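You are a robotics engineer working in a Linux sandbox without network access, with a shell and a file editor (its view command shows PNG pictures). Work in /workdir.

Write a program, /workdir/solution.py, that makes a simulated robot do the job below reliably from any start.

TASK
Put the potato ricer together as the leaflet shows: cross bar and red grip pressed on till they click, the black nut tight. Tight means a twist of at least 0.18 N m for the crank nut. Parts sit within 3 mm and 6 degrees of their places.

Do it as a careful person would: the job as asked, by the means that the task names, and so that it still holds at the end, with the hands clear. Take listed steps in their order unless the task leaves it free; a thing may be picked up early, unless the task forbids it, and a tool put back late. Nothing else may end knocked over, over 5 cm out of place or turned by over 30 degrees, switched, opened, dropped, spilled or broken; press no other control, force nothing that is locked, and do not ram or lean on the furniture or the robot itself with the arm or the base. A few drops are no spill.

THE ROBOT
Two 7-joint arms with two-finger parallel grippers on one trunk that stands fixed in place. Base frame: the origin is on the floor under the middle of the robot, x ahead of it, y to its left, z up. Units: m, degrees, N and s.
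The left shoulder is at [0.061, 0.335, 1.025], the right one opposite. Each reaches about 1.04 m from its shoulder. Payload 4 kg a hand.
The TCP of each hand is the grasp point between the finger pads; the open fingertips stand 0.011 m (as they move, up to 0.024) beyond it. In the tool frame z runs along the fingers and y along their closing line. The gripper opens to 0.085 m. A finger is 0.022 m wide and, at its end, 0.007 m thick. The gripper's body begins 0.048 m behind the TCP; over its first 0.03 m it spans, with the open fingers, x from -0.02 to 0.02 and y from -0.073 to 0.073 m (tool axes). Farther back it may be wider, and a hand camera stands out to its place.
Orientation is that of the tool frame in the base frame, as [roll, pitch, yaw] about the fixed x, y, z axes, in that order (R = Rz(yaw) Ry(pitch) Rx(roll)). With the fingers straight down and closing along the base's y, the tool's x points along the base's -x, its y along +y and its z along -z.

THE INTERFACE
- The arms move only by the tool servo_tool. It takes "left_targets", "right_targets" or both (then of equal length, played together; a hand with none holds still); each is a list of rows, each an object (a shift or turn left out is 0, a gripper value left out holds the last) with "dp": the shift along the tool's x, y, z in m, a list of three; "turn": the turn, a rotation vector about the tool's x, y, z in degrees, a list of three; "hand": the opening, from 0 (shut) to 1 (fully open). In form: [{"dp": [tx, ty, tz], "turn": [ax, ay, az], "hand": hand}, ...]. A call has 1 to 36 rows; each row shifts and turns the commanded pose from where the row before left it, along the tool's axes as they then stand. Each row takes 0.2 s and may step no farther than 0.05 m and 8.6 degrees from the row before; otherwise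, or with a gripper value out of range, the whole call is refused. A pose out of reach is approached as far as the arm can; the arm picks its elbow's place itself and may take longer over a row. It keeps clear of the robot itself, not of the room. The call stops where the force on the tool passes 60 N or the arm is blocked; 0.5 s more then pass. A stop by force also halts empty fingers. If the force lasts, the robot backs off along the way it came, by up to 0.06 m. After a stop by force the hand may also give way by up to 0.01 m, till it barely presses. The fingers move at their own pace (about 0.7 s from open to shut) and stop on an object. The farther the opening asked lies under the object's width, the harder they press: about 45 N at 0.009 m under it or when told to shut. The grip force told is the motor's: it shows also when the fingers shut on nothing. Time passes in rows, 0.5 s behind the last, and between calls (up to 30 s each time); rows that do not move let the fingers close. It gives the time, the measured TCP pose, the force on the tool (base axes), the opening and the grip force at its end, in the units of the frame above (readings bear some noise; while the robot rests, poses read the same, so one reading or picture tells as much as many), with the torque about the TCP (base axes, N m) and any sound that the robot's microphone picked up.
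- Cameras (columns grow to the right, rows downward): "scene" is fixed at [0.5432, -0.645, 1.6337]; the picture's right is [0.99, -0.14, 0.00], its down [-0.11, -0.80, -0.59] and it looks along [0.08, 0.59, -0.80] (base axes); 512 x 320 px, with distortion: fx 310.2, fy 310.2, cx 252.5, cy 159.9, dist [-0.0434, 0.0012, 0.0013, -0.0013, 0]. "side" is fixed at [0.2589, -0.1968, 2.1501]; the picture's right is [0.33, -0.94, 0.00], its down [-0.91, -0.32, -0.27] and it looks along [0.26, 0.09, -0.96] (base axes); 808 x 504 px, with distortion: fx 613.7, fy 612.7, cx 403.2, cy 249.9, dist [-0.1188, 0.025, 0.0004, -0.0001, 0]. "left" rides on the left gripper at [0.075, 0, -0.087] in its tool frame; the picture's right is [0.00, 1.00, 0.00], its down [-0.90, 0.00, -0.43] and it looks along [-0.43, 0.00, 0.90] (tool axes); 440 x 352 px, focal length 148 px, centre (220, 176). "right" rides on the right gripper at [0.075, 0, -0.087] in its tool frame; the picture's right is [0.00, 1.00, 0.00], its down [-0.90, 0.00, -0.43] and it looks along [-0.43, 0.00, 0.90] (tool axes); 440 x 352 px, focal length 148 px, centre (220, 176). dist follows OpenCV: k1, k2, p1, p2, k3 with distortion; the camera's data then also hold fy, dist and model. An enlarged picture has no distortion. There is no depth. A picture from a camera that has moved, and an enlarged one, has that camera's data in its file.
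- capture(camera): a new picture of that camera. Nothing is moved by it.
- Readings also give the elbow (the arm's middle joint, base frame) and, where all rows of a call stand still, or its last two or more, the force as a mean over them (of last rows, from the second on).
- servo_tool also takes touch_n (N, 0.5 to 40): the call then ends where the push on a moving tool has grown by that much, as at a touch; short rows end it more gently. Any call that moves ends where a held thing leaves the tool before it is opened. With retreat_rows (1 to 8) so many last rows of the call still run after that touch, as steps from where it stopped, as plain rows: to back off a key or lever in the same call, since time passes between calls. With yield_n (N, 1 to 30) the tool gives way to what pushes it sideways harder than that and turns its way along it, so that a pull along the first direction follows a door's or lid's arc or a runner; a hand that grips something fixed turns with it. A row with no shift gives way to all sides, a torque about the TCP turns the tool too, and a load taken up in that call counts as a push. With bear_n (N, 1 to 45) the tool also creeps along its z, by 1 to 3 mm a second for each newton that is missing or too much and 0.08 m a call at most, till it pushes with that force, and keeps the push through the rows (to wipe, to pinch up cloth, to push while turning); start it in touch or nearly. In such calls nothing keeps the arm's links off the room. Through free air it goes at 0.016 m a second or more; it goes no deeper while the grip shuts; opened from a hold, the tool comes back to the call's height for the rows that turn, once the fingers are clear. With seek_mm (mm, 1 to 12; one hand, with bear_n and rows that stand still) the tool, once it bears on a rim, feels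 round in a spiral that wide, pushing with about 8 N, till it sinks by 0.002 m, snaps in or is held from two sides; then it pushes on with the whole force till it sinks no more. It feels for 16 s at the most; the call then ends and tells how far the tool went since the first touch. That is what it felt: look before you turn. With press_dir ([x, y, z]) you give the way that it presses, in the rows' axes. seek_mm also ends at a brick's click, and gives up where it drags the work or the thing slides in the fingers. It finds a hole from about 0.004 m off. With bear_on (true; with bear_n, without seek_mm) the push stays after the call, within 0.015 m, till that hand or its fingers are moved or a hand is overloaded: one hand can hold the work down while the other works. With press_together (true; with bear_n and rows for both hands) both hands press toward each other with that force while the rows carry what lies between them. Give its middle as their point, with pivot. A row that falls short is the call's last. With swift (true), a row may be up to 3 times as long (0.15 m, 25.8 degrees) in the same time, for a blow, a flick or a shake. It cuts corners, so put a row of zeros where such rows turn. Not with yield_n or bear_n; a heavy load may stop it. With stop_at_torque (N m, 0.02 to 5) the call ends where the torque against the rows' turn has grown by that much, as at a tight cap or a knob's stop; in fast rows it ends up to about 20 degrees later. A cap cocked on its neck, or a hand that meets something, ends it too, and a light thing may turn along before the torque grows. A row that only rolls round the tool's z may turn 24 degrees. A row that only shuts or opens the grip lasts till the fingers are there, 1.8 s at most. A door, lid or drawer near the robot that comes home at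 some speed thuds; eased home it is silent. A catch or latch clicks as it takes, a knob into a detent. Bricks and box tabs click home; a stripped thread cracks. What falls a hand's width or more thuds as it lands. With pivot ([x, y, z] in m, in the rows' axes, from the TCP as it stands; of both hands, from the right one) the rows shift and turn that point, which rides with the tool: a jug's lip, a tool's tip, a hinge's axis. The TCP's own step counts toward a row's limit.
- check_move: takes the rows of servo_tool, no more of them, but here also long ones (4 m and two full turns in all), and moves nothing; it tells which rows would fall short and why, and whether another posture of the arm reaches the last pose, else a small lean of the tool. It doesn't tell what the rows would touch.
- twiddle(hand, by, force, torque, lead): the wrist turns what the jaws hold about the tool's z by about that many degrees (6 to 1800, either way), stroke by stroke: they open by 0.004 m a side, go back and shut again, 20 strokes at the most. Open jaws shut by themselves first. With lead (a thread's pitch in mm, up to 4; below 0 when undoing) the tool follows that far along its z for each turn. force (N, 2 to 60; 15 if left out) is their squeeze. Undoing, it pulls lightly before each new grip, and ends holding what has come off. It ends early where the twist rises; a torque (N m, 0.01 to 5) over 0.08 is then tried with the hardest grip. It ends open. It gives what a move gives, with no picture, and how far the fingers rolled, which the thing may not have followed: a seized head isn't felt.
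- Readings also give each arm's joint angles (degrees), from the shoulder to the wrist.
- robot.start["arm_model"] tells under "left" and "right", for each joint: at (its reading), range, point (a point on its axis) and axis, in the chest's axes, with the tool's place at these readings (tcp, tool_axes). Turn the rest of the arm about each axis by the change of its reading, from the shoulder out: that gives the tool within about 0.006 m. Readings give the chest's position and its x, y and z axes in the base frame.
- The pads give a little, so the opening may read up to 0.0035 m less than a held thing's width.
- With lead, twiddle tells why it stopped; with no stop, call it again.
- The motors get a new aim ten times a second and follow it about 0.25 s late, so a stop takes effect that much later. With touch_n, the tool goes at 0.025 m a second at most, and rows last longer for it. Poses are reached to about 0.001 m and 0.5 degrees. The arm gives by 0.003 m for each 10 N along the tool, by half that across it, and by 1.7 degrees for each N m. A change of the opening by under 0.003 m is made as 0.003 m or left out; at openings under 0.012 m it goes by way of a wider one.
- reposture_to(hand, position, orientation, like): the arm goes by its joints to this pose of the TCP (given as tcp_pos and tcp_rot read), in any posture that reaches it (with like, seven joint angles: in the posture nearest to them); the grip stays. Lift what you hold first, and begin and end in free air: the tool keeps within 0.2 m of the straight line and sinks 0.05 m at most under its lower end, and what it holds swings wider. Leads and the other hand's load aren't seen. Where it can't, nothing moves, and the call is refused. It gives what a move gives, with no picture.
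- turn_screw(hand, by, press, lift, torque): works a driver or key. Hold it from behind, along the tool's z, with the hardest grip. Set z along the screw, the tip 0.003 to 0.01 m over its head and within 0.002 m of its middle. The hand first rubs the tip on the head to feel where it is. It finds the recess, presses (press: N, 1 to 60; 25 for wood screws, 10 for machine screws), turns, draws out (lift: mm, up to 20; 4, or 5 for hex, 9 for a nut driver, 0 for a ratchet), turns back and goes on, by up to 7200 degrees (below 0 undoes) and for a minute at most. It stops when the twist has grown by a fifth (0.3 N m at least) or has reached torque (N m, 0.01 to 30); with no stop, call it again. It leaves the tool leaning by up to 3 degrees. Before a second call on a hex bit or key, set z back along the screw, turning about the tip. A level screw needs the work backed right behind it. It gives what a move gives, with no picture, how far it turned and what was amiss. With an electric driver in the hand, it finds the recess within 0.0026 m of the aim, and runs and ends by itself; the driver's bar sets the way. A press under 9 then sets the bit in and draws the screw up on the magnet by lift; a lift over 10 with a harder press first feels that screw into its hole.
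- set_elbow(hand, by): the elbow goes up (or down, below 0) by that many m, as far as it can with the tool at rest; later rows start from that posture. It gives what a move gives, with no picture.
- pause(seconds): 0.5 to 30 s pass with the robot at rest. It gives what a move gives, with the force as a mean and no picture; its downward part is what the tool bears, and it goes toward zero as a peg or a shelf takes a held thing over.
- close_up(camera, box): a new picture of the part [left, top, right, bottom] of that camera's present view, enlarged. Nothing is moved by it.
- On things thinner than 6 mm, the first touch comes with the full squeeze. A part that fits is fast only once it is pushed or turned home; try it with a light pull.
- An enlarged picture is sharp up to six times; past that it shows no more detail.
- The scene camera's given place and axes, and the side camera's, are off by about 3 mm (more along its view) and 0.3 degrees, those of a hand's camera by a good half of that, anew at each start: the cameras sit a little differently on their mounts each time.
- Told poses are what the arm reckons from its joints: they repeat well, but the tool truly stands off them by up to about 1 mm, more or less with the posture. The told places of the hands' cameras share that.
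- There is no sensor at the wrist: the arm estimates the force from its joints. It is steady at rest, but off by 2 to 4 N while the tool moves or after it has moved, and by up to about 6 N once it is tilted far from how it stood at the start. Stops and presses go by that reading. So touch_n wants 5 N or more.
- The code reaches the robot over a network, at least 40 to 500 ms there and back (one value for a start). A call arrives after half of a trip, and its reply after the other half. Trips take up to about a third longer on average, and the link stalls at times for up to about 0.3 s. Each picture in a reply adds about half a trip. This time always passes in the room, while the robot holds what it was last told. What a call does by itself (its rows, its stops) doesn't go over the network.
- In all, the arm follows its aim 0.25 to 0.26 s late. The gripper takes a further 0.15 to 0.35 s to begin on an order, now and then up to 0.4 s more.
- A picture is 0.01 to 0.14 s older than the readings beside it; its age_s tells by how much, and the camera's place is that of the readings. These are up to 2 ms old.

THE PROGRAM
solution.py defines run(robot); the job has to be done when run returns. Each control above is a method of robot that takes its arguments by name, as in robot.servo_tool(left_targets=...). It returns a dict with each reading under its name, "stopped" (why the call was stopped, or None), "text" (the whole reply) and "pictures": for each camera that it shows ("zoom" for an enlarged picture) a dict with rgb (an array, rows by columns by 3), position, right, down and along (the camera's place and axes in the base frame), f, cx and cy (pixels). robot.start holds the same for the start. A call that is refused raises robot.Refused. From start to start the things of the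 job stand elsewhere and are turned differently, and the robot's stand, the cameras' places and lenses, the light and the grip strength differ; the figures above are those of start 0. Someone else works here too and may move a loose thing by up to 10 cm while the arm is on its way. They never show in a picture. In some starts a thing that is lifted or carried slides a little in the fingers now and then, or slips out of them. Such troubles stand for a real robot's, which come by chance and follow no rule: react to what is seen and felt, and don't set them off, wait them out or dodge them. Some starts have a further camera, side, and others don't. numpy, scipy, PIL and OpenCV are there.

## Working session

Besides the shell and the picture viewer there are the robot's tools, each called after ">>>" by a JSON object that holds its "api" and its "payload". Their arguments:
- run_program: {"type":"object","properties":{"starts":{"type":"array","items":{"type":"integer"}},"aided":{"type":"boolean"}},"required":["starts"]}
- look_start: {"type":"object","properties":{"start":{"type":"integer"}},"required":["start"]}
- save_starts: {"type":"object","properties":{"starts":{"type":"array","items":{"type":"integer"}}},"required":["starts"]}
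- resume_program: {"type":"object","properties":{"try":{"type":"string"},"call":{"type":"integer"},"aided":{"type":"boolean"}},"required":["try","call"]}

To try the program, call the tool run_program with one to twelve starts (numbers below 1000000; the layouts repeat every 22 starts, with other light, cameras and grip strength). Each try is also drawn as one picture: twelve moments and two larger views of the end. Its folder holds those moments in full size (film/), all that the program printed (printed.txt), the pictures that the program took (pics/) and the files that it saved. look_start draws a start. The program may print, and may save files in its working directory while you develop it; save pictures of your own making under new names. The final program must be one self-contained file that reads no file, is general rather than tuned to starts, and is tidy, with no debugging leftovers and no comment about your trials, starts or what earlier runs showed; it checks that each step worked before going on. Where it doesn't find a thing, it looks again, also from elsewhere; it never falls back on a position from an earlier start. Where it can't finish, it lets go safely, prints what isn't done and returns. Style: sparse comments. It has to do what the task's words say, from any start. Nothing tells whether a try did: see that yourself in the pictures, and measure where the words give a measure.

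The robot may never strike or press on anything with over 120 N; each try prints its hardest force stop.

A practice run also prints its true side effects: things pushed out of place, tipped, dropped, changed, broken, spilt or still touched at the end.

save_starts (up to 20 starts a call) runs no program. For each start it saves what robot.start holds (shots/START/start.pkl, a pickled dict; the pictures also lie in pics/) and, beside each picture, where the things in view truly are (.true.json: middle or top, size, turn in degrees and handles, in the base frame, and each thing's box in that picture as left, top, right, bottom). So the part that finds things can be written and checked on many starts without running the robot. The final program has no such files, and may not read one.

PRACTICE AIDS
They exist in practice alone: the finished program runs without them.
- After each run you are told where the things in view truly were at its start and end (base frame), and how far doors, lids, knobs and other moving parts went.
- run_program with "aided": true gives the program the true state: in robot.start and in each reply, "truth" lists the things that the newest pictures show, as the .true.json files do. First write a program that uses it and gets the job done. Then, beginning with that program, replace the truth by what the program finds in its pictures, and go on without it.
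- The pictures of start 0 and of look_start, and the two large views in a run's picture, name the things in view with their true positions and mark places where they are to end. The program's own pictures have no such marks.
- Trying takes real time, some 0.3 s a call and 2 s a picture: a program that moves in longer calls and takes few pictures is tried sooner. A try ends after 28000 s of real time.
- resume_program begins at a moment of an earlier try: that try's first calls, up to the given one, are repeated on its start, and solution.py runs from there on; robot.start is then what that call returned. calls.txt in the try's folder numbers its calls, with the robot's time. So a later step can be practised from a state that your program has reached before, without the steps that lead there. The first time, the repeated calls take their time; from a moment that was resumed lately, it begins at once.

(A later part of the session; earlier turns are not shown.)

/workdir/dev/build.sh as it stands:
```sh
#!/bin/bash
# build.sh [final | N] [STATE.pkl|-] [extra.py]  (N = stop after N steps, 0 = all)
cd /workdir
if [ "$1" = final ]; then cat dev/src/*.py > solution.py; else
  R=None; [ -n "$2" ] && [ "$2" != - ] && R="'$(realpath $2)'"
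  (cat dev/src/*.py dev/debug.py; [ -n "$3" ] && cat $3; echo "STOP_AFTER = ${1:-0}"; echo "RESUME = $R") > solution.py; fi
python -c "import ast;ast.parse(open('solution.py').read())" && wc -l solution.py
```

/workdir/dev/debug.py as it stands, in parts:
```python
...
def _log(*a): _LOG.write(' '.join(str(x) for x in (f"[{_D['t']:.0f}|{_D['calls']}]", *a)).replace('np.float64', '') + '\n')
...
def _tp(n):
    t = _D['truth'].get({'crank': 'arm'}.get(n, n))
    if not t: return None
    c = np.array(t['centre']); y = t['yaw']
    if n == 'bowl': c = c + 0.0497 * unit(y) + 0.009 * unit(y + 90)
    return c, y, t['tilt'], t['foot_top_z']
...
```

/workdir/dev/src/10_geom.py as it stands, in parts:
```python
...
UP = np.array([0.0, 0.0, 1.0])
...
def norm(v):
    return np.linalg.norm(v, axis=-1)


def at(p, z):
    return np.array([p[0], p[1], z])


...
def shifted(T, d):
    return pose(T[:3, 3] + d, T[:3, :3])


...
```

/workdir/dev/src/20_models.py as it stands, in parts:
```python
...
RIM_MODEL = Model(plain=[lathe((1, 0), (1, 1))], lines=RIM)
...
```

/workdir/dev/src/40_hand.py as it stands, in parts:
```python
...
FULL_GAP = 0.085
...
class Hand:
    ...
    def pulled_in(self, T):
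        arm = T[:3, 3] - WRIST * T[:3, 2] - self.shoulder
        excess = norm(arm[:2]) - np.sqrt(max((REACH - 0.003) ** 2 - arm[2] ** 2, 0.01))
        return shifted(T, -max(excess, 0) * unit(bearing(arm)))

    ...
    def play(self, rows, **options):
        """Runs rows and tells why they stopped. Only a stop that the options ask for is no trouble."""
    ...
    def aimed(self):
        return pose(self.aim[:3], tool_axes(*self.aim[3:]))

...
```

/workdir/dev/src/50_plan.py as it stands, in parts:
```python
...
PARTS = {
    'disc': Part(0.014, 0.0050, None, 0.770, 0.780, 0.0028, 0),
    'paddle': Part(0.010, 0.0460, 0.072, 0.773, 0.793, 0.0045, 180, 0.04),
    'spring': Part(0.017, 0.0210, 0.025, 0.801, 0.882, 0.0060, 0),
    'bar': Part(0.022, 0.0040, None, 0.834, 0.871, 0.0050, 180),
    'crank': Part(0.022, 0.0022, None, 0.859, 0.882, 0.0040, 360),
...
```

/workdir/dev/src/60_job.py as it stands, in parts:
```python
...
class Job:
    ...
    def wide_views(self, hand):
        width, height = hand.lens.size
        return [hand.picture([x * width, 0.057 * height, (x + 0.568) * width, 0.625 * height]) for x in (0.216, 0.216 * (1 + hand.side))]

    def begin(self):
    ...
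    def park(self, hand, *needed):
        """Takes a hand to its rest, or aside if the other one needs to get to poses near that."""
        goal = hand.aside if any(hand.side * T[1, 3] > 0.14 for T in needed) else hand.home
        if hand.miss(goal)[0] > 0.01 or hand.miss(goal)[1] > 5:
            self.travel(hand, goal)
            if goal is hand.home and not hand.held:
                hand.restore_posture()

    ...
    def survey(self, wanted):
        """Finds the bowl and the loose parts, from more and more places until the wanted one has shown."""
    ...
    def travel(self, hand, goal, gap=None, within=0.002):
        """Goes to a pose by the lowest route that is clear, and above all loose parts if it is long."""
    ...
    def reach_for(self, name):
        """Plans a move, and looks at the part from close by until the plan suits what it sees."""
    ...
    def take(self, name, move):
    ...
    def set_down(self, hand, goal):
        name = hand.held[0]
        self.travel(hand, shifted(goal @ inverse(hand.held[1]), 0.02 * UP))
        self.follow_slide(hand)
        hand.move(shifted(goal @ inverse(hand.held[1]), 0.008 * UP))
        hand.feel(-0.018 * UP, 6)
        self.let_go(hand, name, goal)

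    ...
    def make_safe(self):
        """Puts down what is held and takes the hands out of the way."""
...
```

```bash
cd /workdir; cut -c1-260 runs/040_start55/log.txt | tail -n +5; grep -n "STEP" runs/037_start28/log.txt; grep -n "bar\|bear\|feel" runs/027_start15/log.txt | sed -n 8,30p | cut -c1-200
```

```text
[58|44] plan paddle right cost 0.7 FINAL [ 0.826 -0.223  0.812] [15. 20.  0.] -> [0.714 0.014 0.773] [16. 20.  0.] slide [0. 0.]
[68|47]   ident right paddle [(0.52), (0.52), (0.12), (0.12)] 0.52 seen 1.00 err [1.1 2.6 0.5] yaw -179.6 tilt 0.0/0 z [0.74, 0.849]
[68|48]   inspect paddle 0.42 seen 0.91 err [1.5 2.6 0.5] yaw -179.7 tilt 0.0/0 z [0.74, 0.849]
[88|58]   bowl moved 0.7 score 0.57 err [-1.4  0.6] yaw -0.4 tilt 0.0/0 z [0.74, 0.844]
[88|59]   sight disc 0.34 seen 0.74 d [0.3 1.4] err [-1.4  2.1  0.5] yaw 6.0 tilt 0.0/0 z [0.77, 0.793]
[88|60]   held paddle 0.35 gain 0.24 gap 0.0099 d [-9.  -0.3 20.3] rot -0.7 | nominal err [ 0.7  1.2 24.2] yaw 179.7 tilt 0.1/0 z [0.874, 0.984]
[96|64]    aligned [-0.02 -0.6  -0.04] 0.24deg
[98|65]    feel True f [-0.3 -0.2  1.1] h 1.7
[98|66]   held paddle 0.42 gain 0.00 gap 0.0099 d [ 0.3  0.  -0.5] rot -0.2 | nominal err [-0.3  0.5  2.2] yaw -179.0 tilt 0.2/1 z [0.773, 0.882]
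[101|67]    bear 8 {} f [-1.  -1.3  6. ] h 1.7
[106|71] !! The potato ricer is put together. [ -4.   4.  -1. 100.  -2.  54.   4.] [ 24.  53. -17.  52.  22.  58. -25.]
[111|73] !! c-p -16 n-p 15 c-b 137 n [ 0.59 -0.33] 0.74 tilt 0 clicks 0 twist 0 cpu 6 [ -4.   4.  -1. 100.  -2.  54.   4.] [-17.   5. -15. 100.   0.  54.   2.]
3:[11|6] STEP 0 disc
19:[81|40] STEP 1 paddle
34:[136|72] STEP 2 spring
49:[192|108] STEP 3 bar
71:[285|163] STEP 4 None
76:[302|174] STEP 5 crank
93:[373|209] STEP 6 nut
108:[426|241] STEP 7 None
144:[689|355] STEP 8 None
152:[716|372] STEP 9 grip
180:[832|439] STEP 10 None
186:[854|453] STEP 11 bowl
30:[89|71] truth {'spring': ([0.667, -0.356, 0.76], 5.0, 0), 'arm': ([0.714, 0.279, 0.754], -29.0, 0), 'bar': ([0.67, 0.141, 0.752], 173.0, 0), 'nut': ([0.566, -0.33, 0.749], 164.0, 0), 'grip': ([0.66
31:[89|71] survey 4 {'bowl': ([0.66, -0.018], 180, 0), 'bar': ([0.671, 0.141], 173, 0), 'crank': ([0.685, 0.295], -30, 0), 'grip': ([0.675, 0.402], 40, 83), 'nut': ([0.567, -0.33], -2, 0), 'spring': (
41:[120|90]    feel True f [-0.9  1.6  0.7] h -1.1
43:[122|92]    bear 8 {} f [-2.   1.3  7.9] h -3.6
44:[131|102] truth {'arm': ([0.714, 0.279, 0.754], -29.0, 0), 'bar': ([0.67, 0.141, 0.752], 173.0, 0), 'nut': ([0.566, -0.33, 0.749], 164.0, 0), 'grip': ([0.66, 0.39, 0.753], -137.0, 85)}
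45:[131|102] survey 4 {'bowl': ([0.659, -0.019], -180, 0), 'bar': ([0.671, 0.141], 173, 0), 'crank': ([0.684, 0.295], -29, 0), 'grip': ([0.675, 0.402], 40, 83), 'nut': ([0.567, -0.331], -3, 0)}
46:[131|103]   ident left bar [(0.49), (0.49)] 0.49 seen 1.00 err [ 0.2  0.  -0. ] yaw 0.3 tilt 0.0/0 z [0.74, 0.764]
47:[131|103] plan bar left cost 2.6 FINAL [0.663 0.142 0.769] [-7. 40.  0.] -> [ 0.659 -0.019  0.834] [ 0. 40.  0.] slide [0. 0.]
48:[138|105]   ident left bar [(0.6), (0.6)] 0.60 seen 0.87 err [ 0.2  0.1 -0. ] yaw 0.3 tilt 0.0/0 z [0.74, 0.764]
49:[138|106]   inspect bar 0.58 seen 0.57 err [ 0.2 -0.  -0. ] yaw 0.4 tilt 0.0/0 z [0.74, 0.764]
50:[146|111]   held bar 0.55 gain 0.01 gap 0.0221 d [-0.6  0.3  1.1] rot 0.9 | nominal err [ 0.2 -0.1 -0. ] yaw 0.4 tilt 0.0/0 z [0.74, 0.764]
53:[150|116]   held bar 0.48 gain -0.00 gap 0.0221 d [-0.9  0.4  1.6] rot 1.0 | nominal err [-0.5 -0.2 -0.7] yaw 0.1 tilt 0.3/0 z [0.883, 0.908]
55:[158|120]    feel True f [ 0.7 -1.6  0.4] h 3.1
56:[168|121]    * the left tool went since the first touch: [-0.0076, -0.0012, -0.0003] | stopped in row 4 (left hand): it sank and bears again, or is held from two sides; the commanded pose is now th
57:[168|121]    bear 10 {'seek_mm': 3} f [-2.  -1.3  2.6] h 2.8
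58:[168|122]   held bar 0.51 gain 0.07 gap 0.0221 d [-1.8  0.5  2. ] rot -1.2 | nominal err [-0.8 -0.1  2.8] yaw 0.4 tilt 0.8/0 z [0.834, 0.858]
59:[170|123]    bear 18 {} f [-7.2  1.2 16.7] h 1.1
61:[182|133]    feel True f [0.6 0.3 1.8] [ 0.6572 -0.0215  0.884 ]
62:[184|134]    bear 22 {} f [-5.   3.8 21.8] [ 0.6571 -0.0217  0.8833]
64:[186|135]    bear 32 {} f [-10.7   8.3  32.4] [ 0.6567 -0.0213  0.8824]
80:[225|166]    feel False f [-0.7  2.1  5.3] h -0.4
82:[227|168]    bear 8 {} f [-1.7  2.7  7.7] h -0.4
94:[262|198]    feel True f [-0.4  1.9  1.5] h -0.3
```

```bash
cd /workdir; cat > dev/x4.py <<'E'
def experiment(job):
    Job.target = lambda s, name: (RIM_MODEL, 'bowl')
    rng = np.random.default_rng(1)
    def drop(name):
        for _ in range(4):
            move, final = job.reach_for(name); hand = move.hand
            job.take(name, move)
            if not final:
                job.set_down(hand, move.goal); continue
            here = hand.aimed(); p0 = _tp(name)[0]
            z = max(PARTS[name].entry + 0.012, 0.866) + PARTS[name].sag - (here @ hand.held[1])[2, 3]
            up = hand.pulled_in(shifted(here, z * UP))
            job.travel(hand, up)
            axis = job.places['bowl'][:3, 3]
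            d = at(axis - up[:3, 3], 0); d /= norm(d)
            if norm((axis - up[:3, 3])[:2]) < 0.25: d = np.cross(UP, d) * np.sign(np.cross(UP, d) @ at(np.array([0.62, 0.33 * hand.side, 0]) - up[:3, 3], 0))
            job.travel(hand, hand.pulled_in(shifted(up, -0.045 * d)))
            course = hand.course([hand.pulled_in(shifted(up, 0.045 * d))], 0.03)
            rows = hand.rows(course); rows[0]['hand'] = (hand.gap + 0.012) / FULL_GAP
            hand.aim = course[-1]; hand.held = None
            hand.play(rows + [{}] * 4)
            job.park(hand); job.wide_views(hand)
            t = _tp(name); _log('DROPPED', name, 'from', round(z + .025, 3), 'moved', (t[0] - p0)[:2].round(3), 'tilt', t[2], 'z', t[3], 'yaw', t[1])
            return t[2]
    def run():
        job.begin(); alive = ['crank', 'bar', 'nut', 'disc', 'spring', 'paddle']
        for r in range(3):
            for name in list(alive):
                try:
                    job.barred = []; job.survey(name); tilt = drop(name)
                    if tilt is None or tilt > 20 and name in ('crank', 'bar', 'disc') or tilt > 150: alive.remove(name)
                except Trouble as e:
                    _log('DROPPED trouble', name, e)
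                    if 'slipped' not in str(e): alive.remove(name)
                    job.make_safe()
    job.run = run
E
dev/build.sh 0 - dev/x4.py
```

```text
1982 solution.py
```

>>> {"api": "run_program", "payload": {"starts": [1,7,12,14], "aided": true}}

```text
start 1: the program ran to its end; ended at 494 s after 407 calls; force stops 0; side effects: ricer disc was dropped, not set down; ricer bridge was dropped, not set down; ricer paddle was dropped, not set down; ricer crank was dropped, not set down; picture: runs/041_start1/film.png
truly, at the start (base frame, m): ricer bowl middle [0.647, 0.119, 0.792], turned -95.0 degrees; sieve disc middle [0.606, -0.132, 0.751], turned -82.0 degrees; pressing paddle middle [0.715, -0.304, 0.794], turned -151.0 degrees; coil spring middle [0.519, -0.306, 0.76], turned -29.0 degrees; crank arm middle [0.685, 0.495, 0.754], turned 4.0 degrees; cross bar middle [0.554, 0.299, 0.752], turned -84.0 degrees; crank nut middle [0.754, -0.18, 0.749], turned 11.0 degrees; crank grip middle [0.87, 0.322, 0.753], turned -24.0 degrees
truly, at the end (base frame, m): ricer bowl middle [0.647, 0.119, 0.792], turned -95.0 degrees; sieve disc middle [0.614, -0.112, 0.751], turned -86.0 degrees; pressing paddle middle [0.739, -0.305, 0.794], turned -123.0 degrees; coil spring middle [0.617, -0.009, 0.748], turned 47.0 degrees; crank arm middle [0.609, 0.445, 0.75], turned 33.0 degrees; cross bar middle [0.531, 0.306, 0.752], turned -80.0 degrees; crank nut middle [0.831, -0.312, 0.749], turned 156.0 degrees; crank grip middle [0.87, 0.322, 0.753], turned -24.0 degrees
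[494] c-p -24 n-p -81 c-b 128 n [ 0.831 -0.312] 0.74 tilt 90 clicks 0 twist 0 cpu 72

start 7: the program ran to its end; ended at 403 s after 350 calls; force stops 0; side effects: ricer bridge was dropped, not set down; ricer disc was dropped, not set down; ricer paddle was dropped, not set down; ricer crank was dropped, not set down; picture: runs/041_start7/film.png
truly, at the start (base frame, m): ricer bowl middle [0.618, 0.072, 0.792], turned -91.0 degrees; sieve disc middle [0.619, -0.456, 0.751], turned 154.0 degrees; pressing paddle middle [0.752, -0.241, 0.794], turned 75.0 degrees; coil spring middle [0.632, -0.183, 0.76], turned 121.0 degrees; crank arm middle [0.746, 0.302, 0.754], turned 69.0 degrees; cross bar middle [0.598, 0.271, 0.752], turned -98.0 degrees; crank nut middle [0.78, -0.055, 0.749], turned 131.0 degrees; crank grip middle [0.535, 0.296, 0.753], turned 128.0 degrees
truly, at the end (base frame, m): ricer bowl middle [0.618, 0.072, 0.792], turned -91.0 degrees; sieve disc middle [0.616, -0.482, 0.751], turned 154.0 degrees; pressing paddle middle [0.733, -0.177, 0.794], turned 77.0 degrees; coil spring middle [0.636, -0.172, 0.748], turned 119.0 degrees; crank arm middle [0.832, 0.185, 0.75], turned 165.0 degrees; cross bar middle [0.584, 0.264, 0.752], turned -97.0 degrees; crank nut middle [0.865, 0.027, 0.749], turned 126.0 degrees; crank grip middle [0.535, 0.296, 0.753], turned 128.0 degrees
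[402] c-p 88 n-p 49 c-b -104 n [0.865 0.027] 0.74 tilt 90 clicks 0 twist 0 cpu 65

start 12: the program ran to its end; ended at 468 s after 357 calls; force stops 0; side effects: ricer crank on the floor; ricer disc was dropped, not set down; ricer paddle was dropped, not set down; ricer bridge was dropped, not set down; ricer crank was dropped, not set down; picture: runs/041_start12/film.png
truly, at the start (base frame, m): ricer bowl middle [0.648, 0.05, 0.792], turned -90.0 degrees; sieve disc middle [0.626, -0.217, 0.751], turned 86.0 degrees; pressing paddle middle [0.779, -0.28, 0.794], turned 102.0 degrees; coil spring middle [0.846, -0.397, 0.76], turned -133.0 degrees; crank arm middle [0.726, 0.275, 0.754], turned 11.0 degrees; cross bar middle [0.616, 0.33, 0.752], turned 107.0 degrees; crank nut middle [0.62, -0.382, 0.749], turned 132.0 degrees; crank grip middle [0.776, 0.396, 0.753], turned 153.0 degrees
truly, at the end (base frame, m): ricer bowl middle [0.648, 0.05, 0.792], turned -90.0 degrees; sieve disc middle [0.611, -0.219, 0.751], turned 94.0 degrees; pressing paddle middle [0.619, -0.427, 0.794], turned -178.0 degrees; coil spring middle [0.873, -0.238, 0.748], turned -132.0 degrees; crank arm middle [0.559, 0.31, 0.01], turned 78.0 degrees; cross bar middle [0.649, 0.355, 0.751], turned 146.0 degrees; crank nut middle [0.718, -0.564, 0.749], turned -72.0 degrees; crank grip middle [0.776, 0.396, 0.753], turned 153.0 degrees
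[467] c-p 76 n-p 106 c-b 168 n [ 0.718 -0.564] 0.74 tilt 90 clicks 0 twist 0 cpu 83

start 14: the program ran to its end; ended at 629 s after 403 calls; force stops 0; side effects: ricer bridge was dropped, not set down; ricer disc was dropped, not set down; ricer paddle was dropped, not set down; picture: runs/041_start14/film.png
truly, at the start (base frame, m): ricer bowl middle [0.672, 0.12, 0.792], turned -88.0 degrees; sieve disc middle [0.565, -0.146, 0.751], turned 108.0 degrees; pressing paddle middle [0.726, -0.25, 0.794], turned -110.0 degrees; coil spring middle [0.595, -0.358, 0.76], turned 138.0 degrees; crank arm middle [0.846, 0.379, 0.754], turned 8.0 degrees; cross bar middle [0.565, 0.396, 0.752], turned 114.0 degrees; crank nut middle [0.616, -0.276, 0.749], turned -35.0 degrees; crank grip middle [0.673, 0.455, 0.753], turned 30.0 degrees
truly, at the end (base frame, m): ricer bowl middle [0.672, 0.12, 0.792], turned -88.0 degrees; sieve disc middle [0.591, -0.16, 0.751], turned 101.0 degrees; pressing paddle middle [0.723, -0.241, 0.794], turned -103.0 degrees; coil spring middle [0.602, -0.515, 0.748], turned 104.0 degrees; crank arm middle [0.706, 0.334, 0.747], turned -159.0 degrees; cross bar middle [0.566, 0.381, 0.752], turned 107.0 degrees; crank nut middle [0.547, 0.208, 0.749], turned 15.0 degrees; crank grip middle [0.673, 0.455, 0.753], turned 30.0 degrees
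[628] c-p -56 n-p 118 c-b -71 n [0.547 0.208] 0.74 tilt 168 clicks 0 twist 0 cpu 65
```

```bash
cd /workdir; grep -h "DROPPED\|Traceback\|Error" runs/041_*/log.txt | cut -c1-150 | sort -k3,3 -s
```

```text
[58|50] DROPPED bar from 0.143 moved [-0.008 -0.002] tilt 0 z [0.74, 0.764] yaw -77.0
[199|179] DROPPED bar from 0.143 moved [-0.011  0.003] tilt 0 z [0.74, 0.764] yaw -78.0
[357|307] DROPPED bar from 0.142 moved [-0.003  0.006] tilt 0 z [0.74, 0.764] yaw -80.0
[64|51] DROPPED bar from 0.142 moved [0.028 0.022] tilt 90 z [0.74, 0.762] yaw 146.0
[77|49] DROPPED bar from 0.143 moved [ 0.002 -0.005] tilt 0 z [0.74, 0.764] yaw 114.0
[255|168] DROPPED bar from 0.143 moved [ 0.005 -0.011] tilt 0 z [0.74, 0.764] yaw 115.0
[515|333] DROPPED bar from 0.143 moved [-0.004  0.001] tilt 0 z [0.74, 0.764] yaw 107.0
[59|48] DROPPED bar from 0.144 moved [ 0.002 -0.009] tilt 0 z [0.74, 0.764] yaw -101.0
[214|185] DROPPED bar from 0.144 moved [-0.006  0.002] tilt 0 z [0.74, 0.764] yaw -98.0
[350|302] DROPPED bar from 0.143 moved [-0.011 -0.001] tilt 0 z [0.74, 0.764] yaw -97.0
[34|28] DROPPED crank from 0.153 moved [-0.03  -0.017] tilt 0 z [0.74, 0.768] yaw 6.0
[176|158] DROPPED crank from 0.154 moved [-0.044 -0.033] tilt 90 z [0.738, 0.762] yaw 33.0
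[34|27] DROPPED crank from 0.154 moved [-0.099 -0.01 ] tilt 16 z [0.74, 0.792] yaw 25.0
[206|170] DROPPED crank from 0.154 moved [-0.027 -0.032] tilt 0 z [0.74, 0.768] yaw 33.0
[413|312] DROPPED crank from 0.155 moved [-0.008  0.065] tilt 90 z [-0.002, 0.022] yaw 78.0
[43|27] DROPPED crank from 0.154 moved [-0.14  -0.045] tilt 168 z [0.724, 0.77] yaw -159.0
[36|27] DROPPED crank from 0.154 moved [-0.031 -0.063] tilt 0 z [0.74, 0.768] yaw 112.0
[188|161] DROPPED crank from 0.153 moved [ 0.04  -0.142] tilt 0 z [0.74, 0.768] yaw -129.0
[326|281] DROPPED crank from 0.154 moved [ 0.091 -0.014] tilt 90 z [0.738, 0.762] yaw 165.0
[106|93] DROPPED disc from 0.126 moved [-0.017  0.006] tilt 0 z [0.74, 0.763] yaw -86.0
[226|203] DROPPED disc from 0.124 moved [ 0.    -0.001] tilt 0 z [0.74, 0.763] yaw -86.0
[384|330] DROPPED disc from 0.126 moved [0. 0.] tilt 0 z [0.74, 0.763] yaw -86.0
[109|93] DROPPED disc from 0.125 moved [-0.013  0.004] tilt 0 z [0.74, 0.763] yaw 87.0
[231|193] DROPPED disc from 0.126 moved [ 0.014 -0.004] tilt 0 z [0.74, 0.763] yaw 89.0
[441|336] DROPPED disc from 0.126 moved [-0.014  0.001] tilt 0 z [0.74, 0.763] yaw 94.0
[150|96] DROPPED disc from 0.126 moved [ 0.018 -0.01 ] tilt 0 z [0.74, 0.763] yaw 106.0
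[418|271] DROPPED disc from 0.125 moved [ 0.015 -0.009] tilt 0 z [0.74, 0.763] yaw 101.0
[589|380] DROPPED disc from 0.126 moved [-0.006  0.004] tilt 0 z [0.74, 0.763] yaw 101.0
[106|90] DROPPED disc from 0.126 moved [-0.002 -0.008] tilt 0 z [0.74, 0.763] yaw 154.0
[237|207] DROPPED disc from 0.126 moved [-0.002 -0.021] tilt 0 z [0.74, 0.763] yaw 153.0
[372|325] DROPPED disc from 0.126 moved [0.002 0.   ] tilt 0 z [0.74, 0.763] yaw 154.0
[82|71] DROPPED nut from 0.154 moved [ 0.078 -0.133] tilt 180 z [0.74, 0.758] yaw 156.0
[86|72] DROPPED nut from 0.154 moved [ 0.099 -0.182] tilt 180 z [0.74, 0.758] yaw -72.0
[110|72] DROPPED nut from 0.153 moved [ 0.029 -0.22 ] tilt 88 z [0.735, 0.774] yaw 89.0
[377|246] DROPPED nut from 0.154 moved [-0.033 -0.039] tilt 0 z [0.74, 0.758] yaw 83.0
[550|356] DROPPED nut from 0.154 moved [0.041 0.146] tilt 0 z [0.74, 0.758] yaw 15.0
[84|69] DROPPED nut from 0.155 moved [0.085 0.082] tilt 180 z [0.74, 0.758] yaw 126.0
[154|137] DROPPED paddle from 0.166 moved [ 0.002 -0.009] tilt 0 z [0.74, 0.849] yaw -149.0
[334|285] DROPPED paddle from 0.166 moved [0.009 0.001] tilt 0 z [0.74, 0.849] yaw -139.0
[494|407] DROPPED paddle from 0.166 moved [0.015 0.006] tilt 0 z [0.74, 0.849] yaw -123.0
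[165|140] DROPPED paddle from 0.166 moved [-0.015 -0.113] tilt 114 z [0.68, 0.849] yaw -119.0
[371|283] DROPPED paddle from 0.167 moved [ 0.002 -0.003] tilt 0 z [0.74, 0.849] yaw -97.0
[467|357] DROPPED paddle from 0.165 moved [-0.041  0.017] tilt 0 z [0.74, 0.849] yaw -178.0
[219|143] DROPPED paddle from 0.166 moved [0.003 0.006] tilt 0 z [0.74, 0.849] yaw -110.0
[484|312] DROPPED paddle from 0.166 moved [0.002 0.006] tilt 0 z [0.74, 0.849] yaw -109.0
[628|403] DROPPED paddle from 0.166 moved [-0.005 -0.002] tilt 0 z [0.74, 0.849] yaw -103.0
[160|136] DROPPED paddle from 0.166 moved [-0.001  0.014] tilt 0 z [0.74, 0.849] yaw 76.0
[278|239] DROPPED paddle from 0.166 moved [0.007 0.027] tilt 0 z [0.74, 0.849] yaw 77.0
[402|350] DROPPED paddle from 0.166 moved [-0.024  0.022] tilt 0 z [0.74, 0.849] yaw 77.0
[127|114] DROPPED spring from 0.155 moved [0.    0.173] tilt 85 z [0.737, 0.763] yaw 119.0
[299|257] DROPPED spring from 0.156 moved [-0.03  -0.027] tilt 90 z [0.737, 0.759] yaw -59.0
[467|385] DROPPED spring from 0.155 moved [0.079 0.03 ] tilt 90 z [0.737, 0.759] yaw 47.0
[137|118] DROPPED spring from 0.155 moved [0.027 0.16 ] tilt 90 z [0.736, 0.76] yaw -132.0
[184|120] DROPPED spring from 0.155 moved [ 0.007 -0.157] tilt 90 z [0.736, 0.76] yaw 104.0
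[133|114] DROPPED spring from 0.155 moved [0.005 0.011] tilt 90 z [0.736, 0.76] yaw 119.0
[242|203] DROPPED trouble spring the spring is not where it was
[441|285] DROPPED trouble spring the spring is not where it was
[246|215] DROPPED trouble spring the spring is not where it was
```

```bash
cd /workdir; for f in runs/02[1-9]_*/log.txt runs/03*/log.txt runs/041*/log.txt; do grep -H -B2 "left the tool" $f | cut -c1-175; done | sed 's/runs\///; s/\/log.txt//' | grep -v "^--" | cut -c1-170; grep -h -B9 -A1 "trouble spring" runs/041_*/log.txt | grep -v "survey\|truth" | cut -c1-190
```

```text
022_start16-[13|11]   inspect disc [(0.57), (0.48)] seen 0.50 err [0.3 1.5 0.5] yaw -1.0 tilt 0.0/0 z [0.74, 0.763]
022_start16-[20|17]   held disc 0.52 gain 0.01 gap 0.014 d [-0.3 -0.2  0.1] rot -0.8 | nominal err [ 0.3  0.4 -0.5] yaw -1.0 tilt 0.0/0 z [0.74, 0.763]
022_start16:[22|19]    * stopped in row 1 (right hand): the held thing left the tool; the commanded pose is now the measured one
022_start16-[30|27]   inspect disc [(0.59), (0.49)] seen 0.51 err [-0.7  0.8  0.5] yaw -2.0 tilt 0.0/0 z [0.74, 0.763]
022_start16-[36|32]   held disc 0.51 gain -0.01 gap 0.014 d [ 0.  -0.2  0.1] rot -0.6 | nominal err [ 0.3  0.6 -0.5] yaw -2.0 tilt 0.0/0 z [0.74, 0.763]
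022_start16:[38|33]    * stopped in row 1 (right hand): the held thing left the tool; the commanded pose is now the measured one
022_start16-[38|33] !! Trying again: the disc slipped out of the right hand.
022_start16:[39|34]    * stopped in row 1 (right hand): the held thing left the tool; the commanded pose is now the measured one
026_start22-[535|372]   inspect grip 0.56 seen 1.00 err [-0.1  0.3  0.3] yaw 1.0 tilt 0.0/0 z [0.74, 0.779]
026_start22-[542|378]   held grip 0.53 gain 0.01 gap 0.0269 d [-0.   0.1  0.2] rot 0.3 | nominal err [-0.1 -0.3 -0.7] yaw 1.0 tilt 0.0/0 z [0.74, 0.779]
026_start22:[545|380]    * stopped in row 6 (left hand): the held thing left the tool; the commanded pose is now the measured one
027_start15-[186|135]    * heard: snap
027_start15-[186|135]    bear 32 {} f [-10.7   8.3  32.4] [ 0.6567 -0.0213  0.8824]
027_start15:[190|139]    * stopped in row 1 (left hand): the held thing left the tool; the commanded pose is now the measured one
027_start17-[22|13]   inspect disc 0.36 seen 0.45 err [-0.7 -0.4  0.5] yaw 125.0 tilt 0.0/0 z [0.74, 0.763]
027_start17-[28|18]   held disc 0.51 gain 0.10 gap 0.0136 d [-0.7 -0.1  1.7] rot -0.2 | nominal err [ 0.2 -0.5 -0.5] yaw 125.0 tilt 0.0/0 z [0.74, 0.763]
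027_start17:[30|19]    * stopped in row 1 (left hand): the held thing left the tool; the commanded pose is now the measured one
028_start25-[160|106]   inspect bar 0.67 seen 0.58 err [-0.1 -1.   0. ] yaw 0.5 tilt 0.0/0 z [0.74, 0.764]
028_start25-[167|111]   held bar 0.59 gain 0.04 gap 0.0221 d [-0.3  0.4  1.4] rot -0.1 | nominal err [-0.8 -0.9  0. ] yaw 0.5 tilt 0.0/0 z [0.74, 0.764]
028_start25:[170|113]    * stopped in row 1 (left hand): the held thing left the tool; the commanded pose is now the measured one
028_start25-[183|123]   inspect bar 0.67 seen 0.58 err [-0.3 -0.6  0. ] yaw 0.4 tilt 0.0/0 z [0.74, 0.764]
028_start25-[190|128]   held bar 0.61 gain 0.02 gap 0.0221 d [-0.5  0.4  0.8] rot -0.5 | nominal err [-0.2 -0.6  0. ] yaw 0.4 tilt 0.0/0 z [0.74, 0.764]
028_start25:[196|130]    * heard: thud | stopped in row 18 (left hand): the held thing left the tool; the commanded pose is now the measured one
029_start38-[16|12]   inspect disc 0.45 seen 0.48 err [-0.1 -0.8  0.5] yaw 0.2 tilt 0.0/0 z [0.74, 0.763]
029_start38-[22|18]   held disc 0.55 gain 0.19 gap 0.014 d [-0.9 -0.1  0.7] rot -0.7 | nominal err [-0.1 -1.6 -0.5] yaw 0.2 tilt 0.0/0 z [0.74, 0.763]
029_start38:[24|20]    * stopped in row 1 (right hand): the held thing left the tool; the commanded pose is now the measured one
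029_start38-[230|190]   inspect crank 0.42 seen 0.62 err [ 0.5 -0.9 -0. ] yaw 1.0 tilt 0.0/0 z [0.74, 0.768]
029_start38-[239|197]   held crank 0.44 gain 0.04 gap 0.022 d [-1.   0.1 -1.3] rot 4.0 | nominal err [-0.2 -1.  -0. ] yaw 0.0 tilt 0.0/0 z [0.74, 0.768]
029_start38:[241|199]    * stopped in row 1 (left hand): the held thing left the tool; the commanded pose is now the measured one
029_start38-[251|209]   inspect crank 0.39 seen 0.62 err [ 0.3 -0.8 -0. ] yaw 1.2 tilt 0.0/0 z [0.74, 0.768]
029_start38-[257|214]   held crank 0.45 gain 0.06 gap 0.022 d [-0.6  0.  -0.6] rot 3.6 | nominal err [ 0.4 -0.9 -0. ] yaw 0.2 tilt 0.0/0 z [0.74, 0.768]
029_start38:[259|216]    * stopped in row 1 (left hand): the held thing left the tool; the commanded pose is now the measured one
029_start43-[136|102]   inspect bar 0.56 seen 0.59 err [-0.7 -1.5  0. ] yaw 179.9 tilt 0.0/0 z [0.74, 0.764]
029_start43-[144|108]   held bar 0.58 gain 0.04 gap 0.0218 d [-1.2 -0.   2.4] rot 0.8 | nominal err [-0.5 -1.5  0. ] yaw 179.9 tilt 0.0/0 z [0.74, 0.764]
029_start43:[146|110]    * stopped in row 1 (left hand): the held thing left the tool; the commanded pose is now the measured one
037_start55-[351|241]   inspect nut 0.45 seen 1.00 err [0.8 0.1 0. ] yaw 13.2 tilt 0.0/0 z [0.74, 0.758]
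037_start55-[361|247]   held nut 0.43 gain 0.26 gap 0.0301 d [-1.7 -0.2  0.6] rot 0.8 | nominal err [0.8 0.2 0. ] yaw 13.2 tilt 0.0/0 z [0.74, 0.758]
037_start55:[365|249]    * stopped in row 6 (right hand): the held thing left the tool; the commanded pose is now the measured one
[223|186]   held disc 0.48 gain 0.08 gap 0.014 d [0.3 0.5 1. ] rot -0.4 | nominal err [-0.8  0.3 -0.5] yaw -85.4 tilt 0.0/0 z [0.74, 0.763]
[229|190]    * heard: thud
[231|193] DROPPED disc from 0.126 moved [ 0.014 -0.004] tilt 0 z [0.74, 0.763] yaw 89.0
[231|198]   ident right spring [(0.29), (0.29), (0.28), (0.28)] 0.28 seen 1.00 err [-3.5 -3.6  0.8] yaw -87.8 tilt 89.0/90 z [0.736, 0.76]
[231|198] plan spring right cost 16.7 stage [ 0.867 -0.24   0.767] [-40.  40.   0.] -> [ 0.606 -0.346  0.748] [-45.  40.   0.] slide [0. 0.]
[242|203]   ident right spring [(0.18), (0.16), (0.15), (0.1)] NO
[242|203] fail inspect [(0.14), (0.15), (0.18), (0.09), (0.16), (0.1)]
[242|203] DROPPED trouble spring the spring is not where it was
--
[422|277]   ident right spring [(0.29), (0.29), (0.25), (0.25)] NO
[430|281]   ident right spring [(0.3), (0.3), (0.29), (0.29)] 0.30 seen 1.00 err [0.6 2.7 0.8] yaw -87.4 tilt 89.0/90 z [0.736, 0.76]
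[437|282] plan spring right cost 8.5 stage [ 0.591 -0.516  0.767] [17. 40.  0.] -> [ 0.62  -0.5    0.739] [-105.  -49.   -0.] slide [0. 0.]
[441|285]   ident right spring [(0.23), (0.23), (0.19), (0.18)] NO
[441|285] fail inspect [(0.23), (0.23), (0.18), (0.23), (0.19), (0.13)]
[441|285] DROPPED trouble spring the spring is not where it was
--
[221|194]   inspect disc 0.41 seen 0.48 err [-0.2  1.1  0.5] yaw -156.0 tilt 0.0/0 z [0.74, 0.763]
[229|200]   held disc 0.51 gain 0.05 gap 0.0136 d [-0.1 -0.4  0.8] rot -1.1 | nominal err [-0.3  0.  -0.5] yaw -156.0 tilt 0.0/0 z [0.74, 0.763]
[237|207] DROPPED disc from 0.126 moved [-0.002 -0.021] tilt 0 z [0.74, 0.763] yaw 153.0
[237|212]   ident right spring [(0.28), (0.28), (0.26), (0.26)] 0.26 seen 1.00 err [ 1.3 -1.6  0.8] yaw -90.1 tilt 89.0/90 z [0.736, 0.76]
[237|212] plan spring right cost 7.9 stage [ 0.627 -0.179  0.767] [29. 40.  0.] -> [ 0.56  -0.14   0.739] [-45. -49.  -0.] slide [0. 0.]
[246|215]   ident right spring [(0.23), (0.23), (0.2), (0.2)] NO
[246|215] fail inspect [(0.22), (0.23), (0.2), (0.23), (0.2), (0.2)]
[246|215] DROPPED trouble spring the spring is not where it was
```

```bash
cd /workdir; wc -l dev/src/*; cat dev/build.sh
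```

```text
   99 dev/src/10_geom.py
  216 dev/src/20_models.py
  148 dev/src/30_fit.py
  157 dev/src/35_survey.py
  233 dev/src/40_hand.py
  227 dev/src/50_plan.py
  718 dev/src/60_job.py
 1798 total
#!/bin/bash
# build.sh [final | N] [STATE.pkl|-] [extra.py]  (N = stop after N steps, 0 = all)
cd /workdir
if [ "$1" = final ]; then cat dev/src/*.py > solution.py; else
  R=None; [ -n "$2" ] && [ "$2" != - ] && R="'$(realpath $2)'"
  (cat dev/src/*.py dev/debug.py; [ -n "$3" ] && cat $3; echo "STOP_AFTER = ${1:-0}"; echo "RESUME = $R") > solution.py; fi
python -c "import ast;ast.parse(open('solution.py').read())" && wc -l solution.py
```

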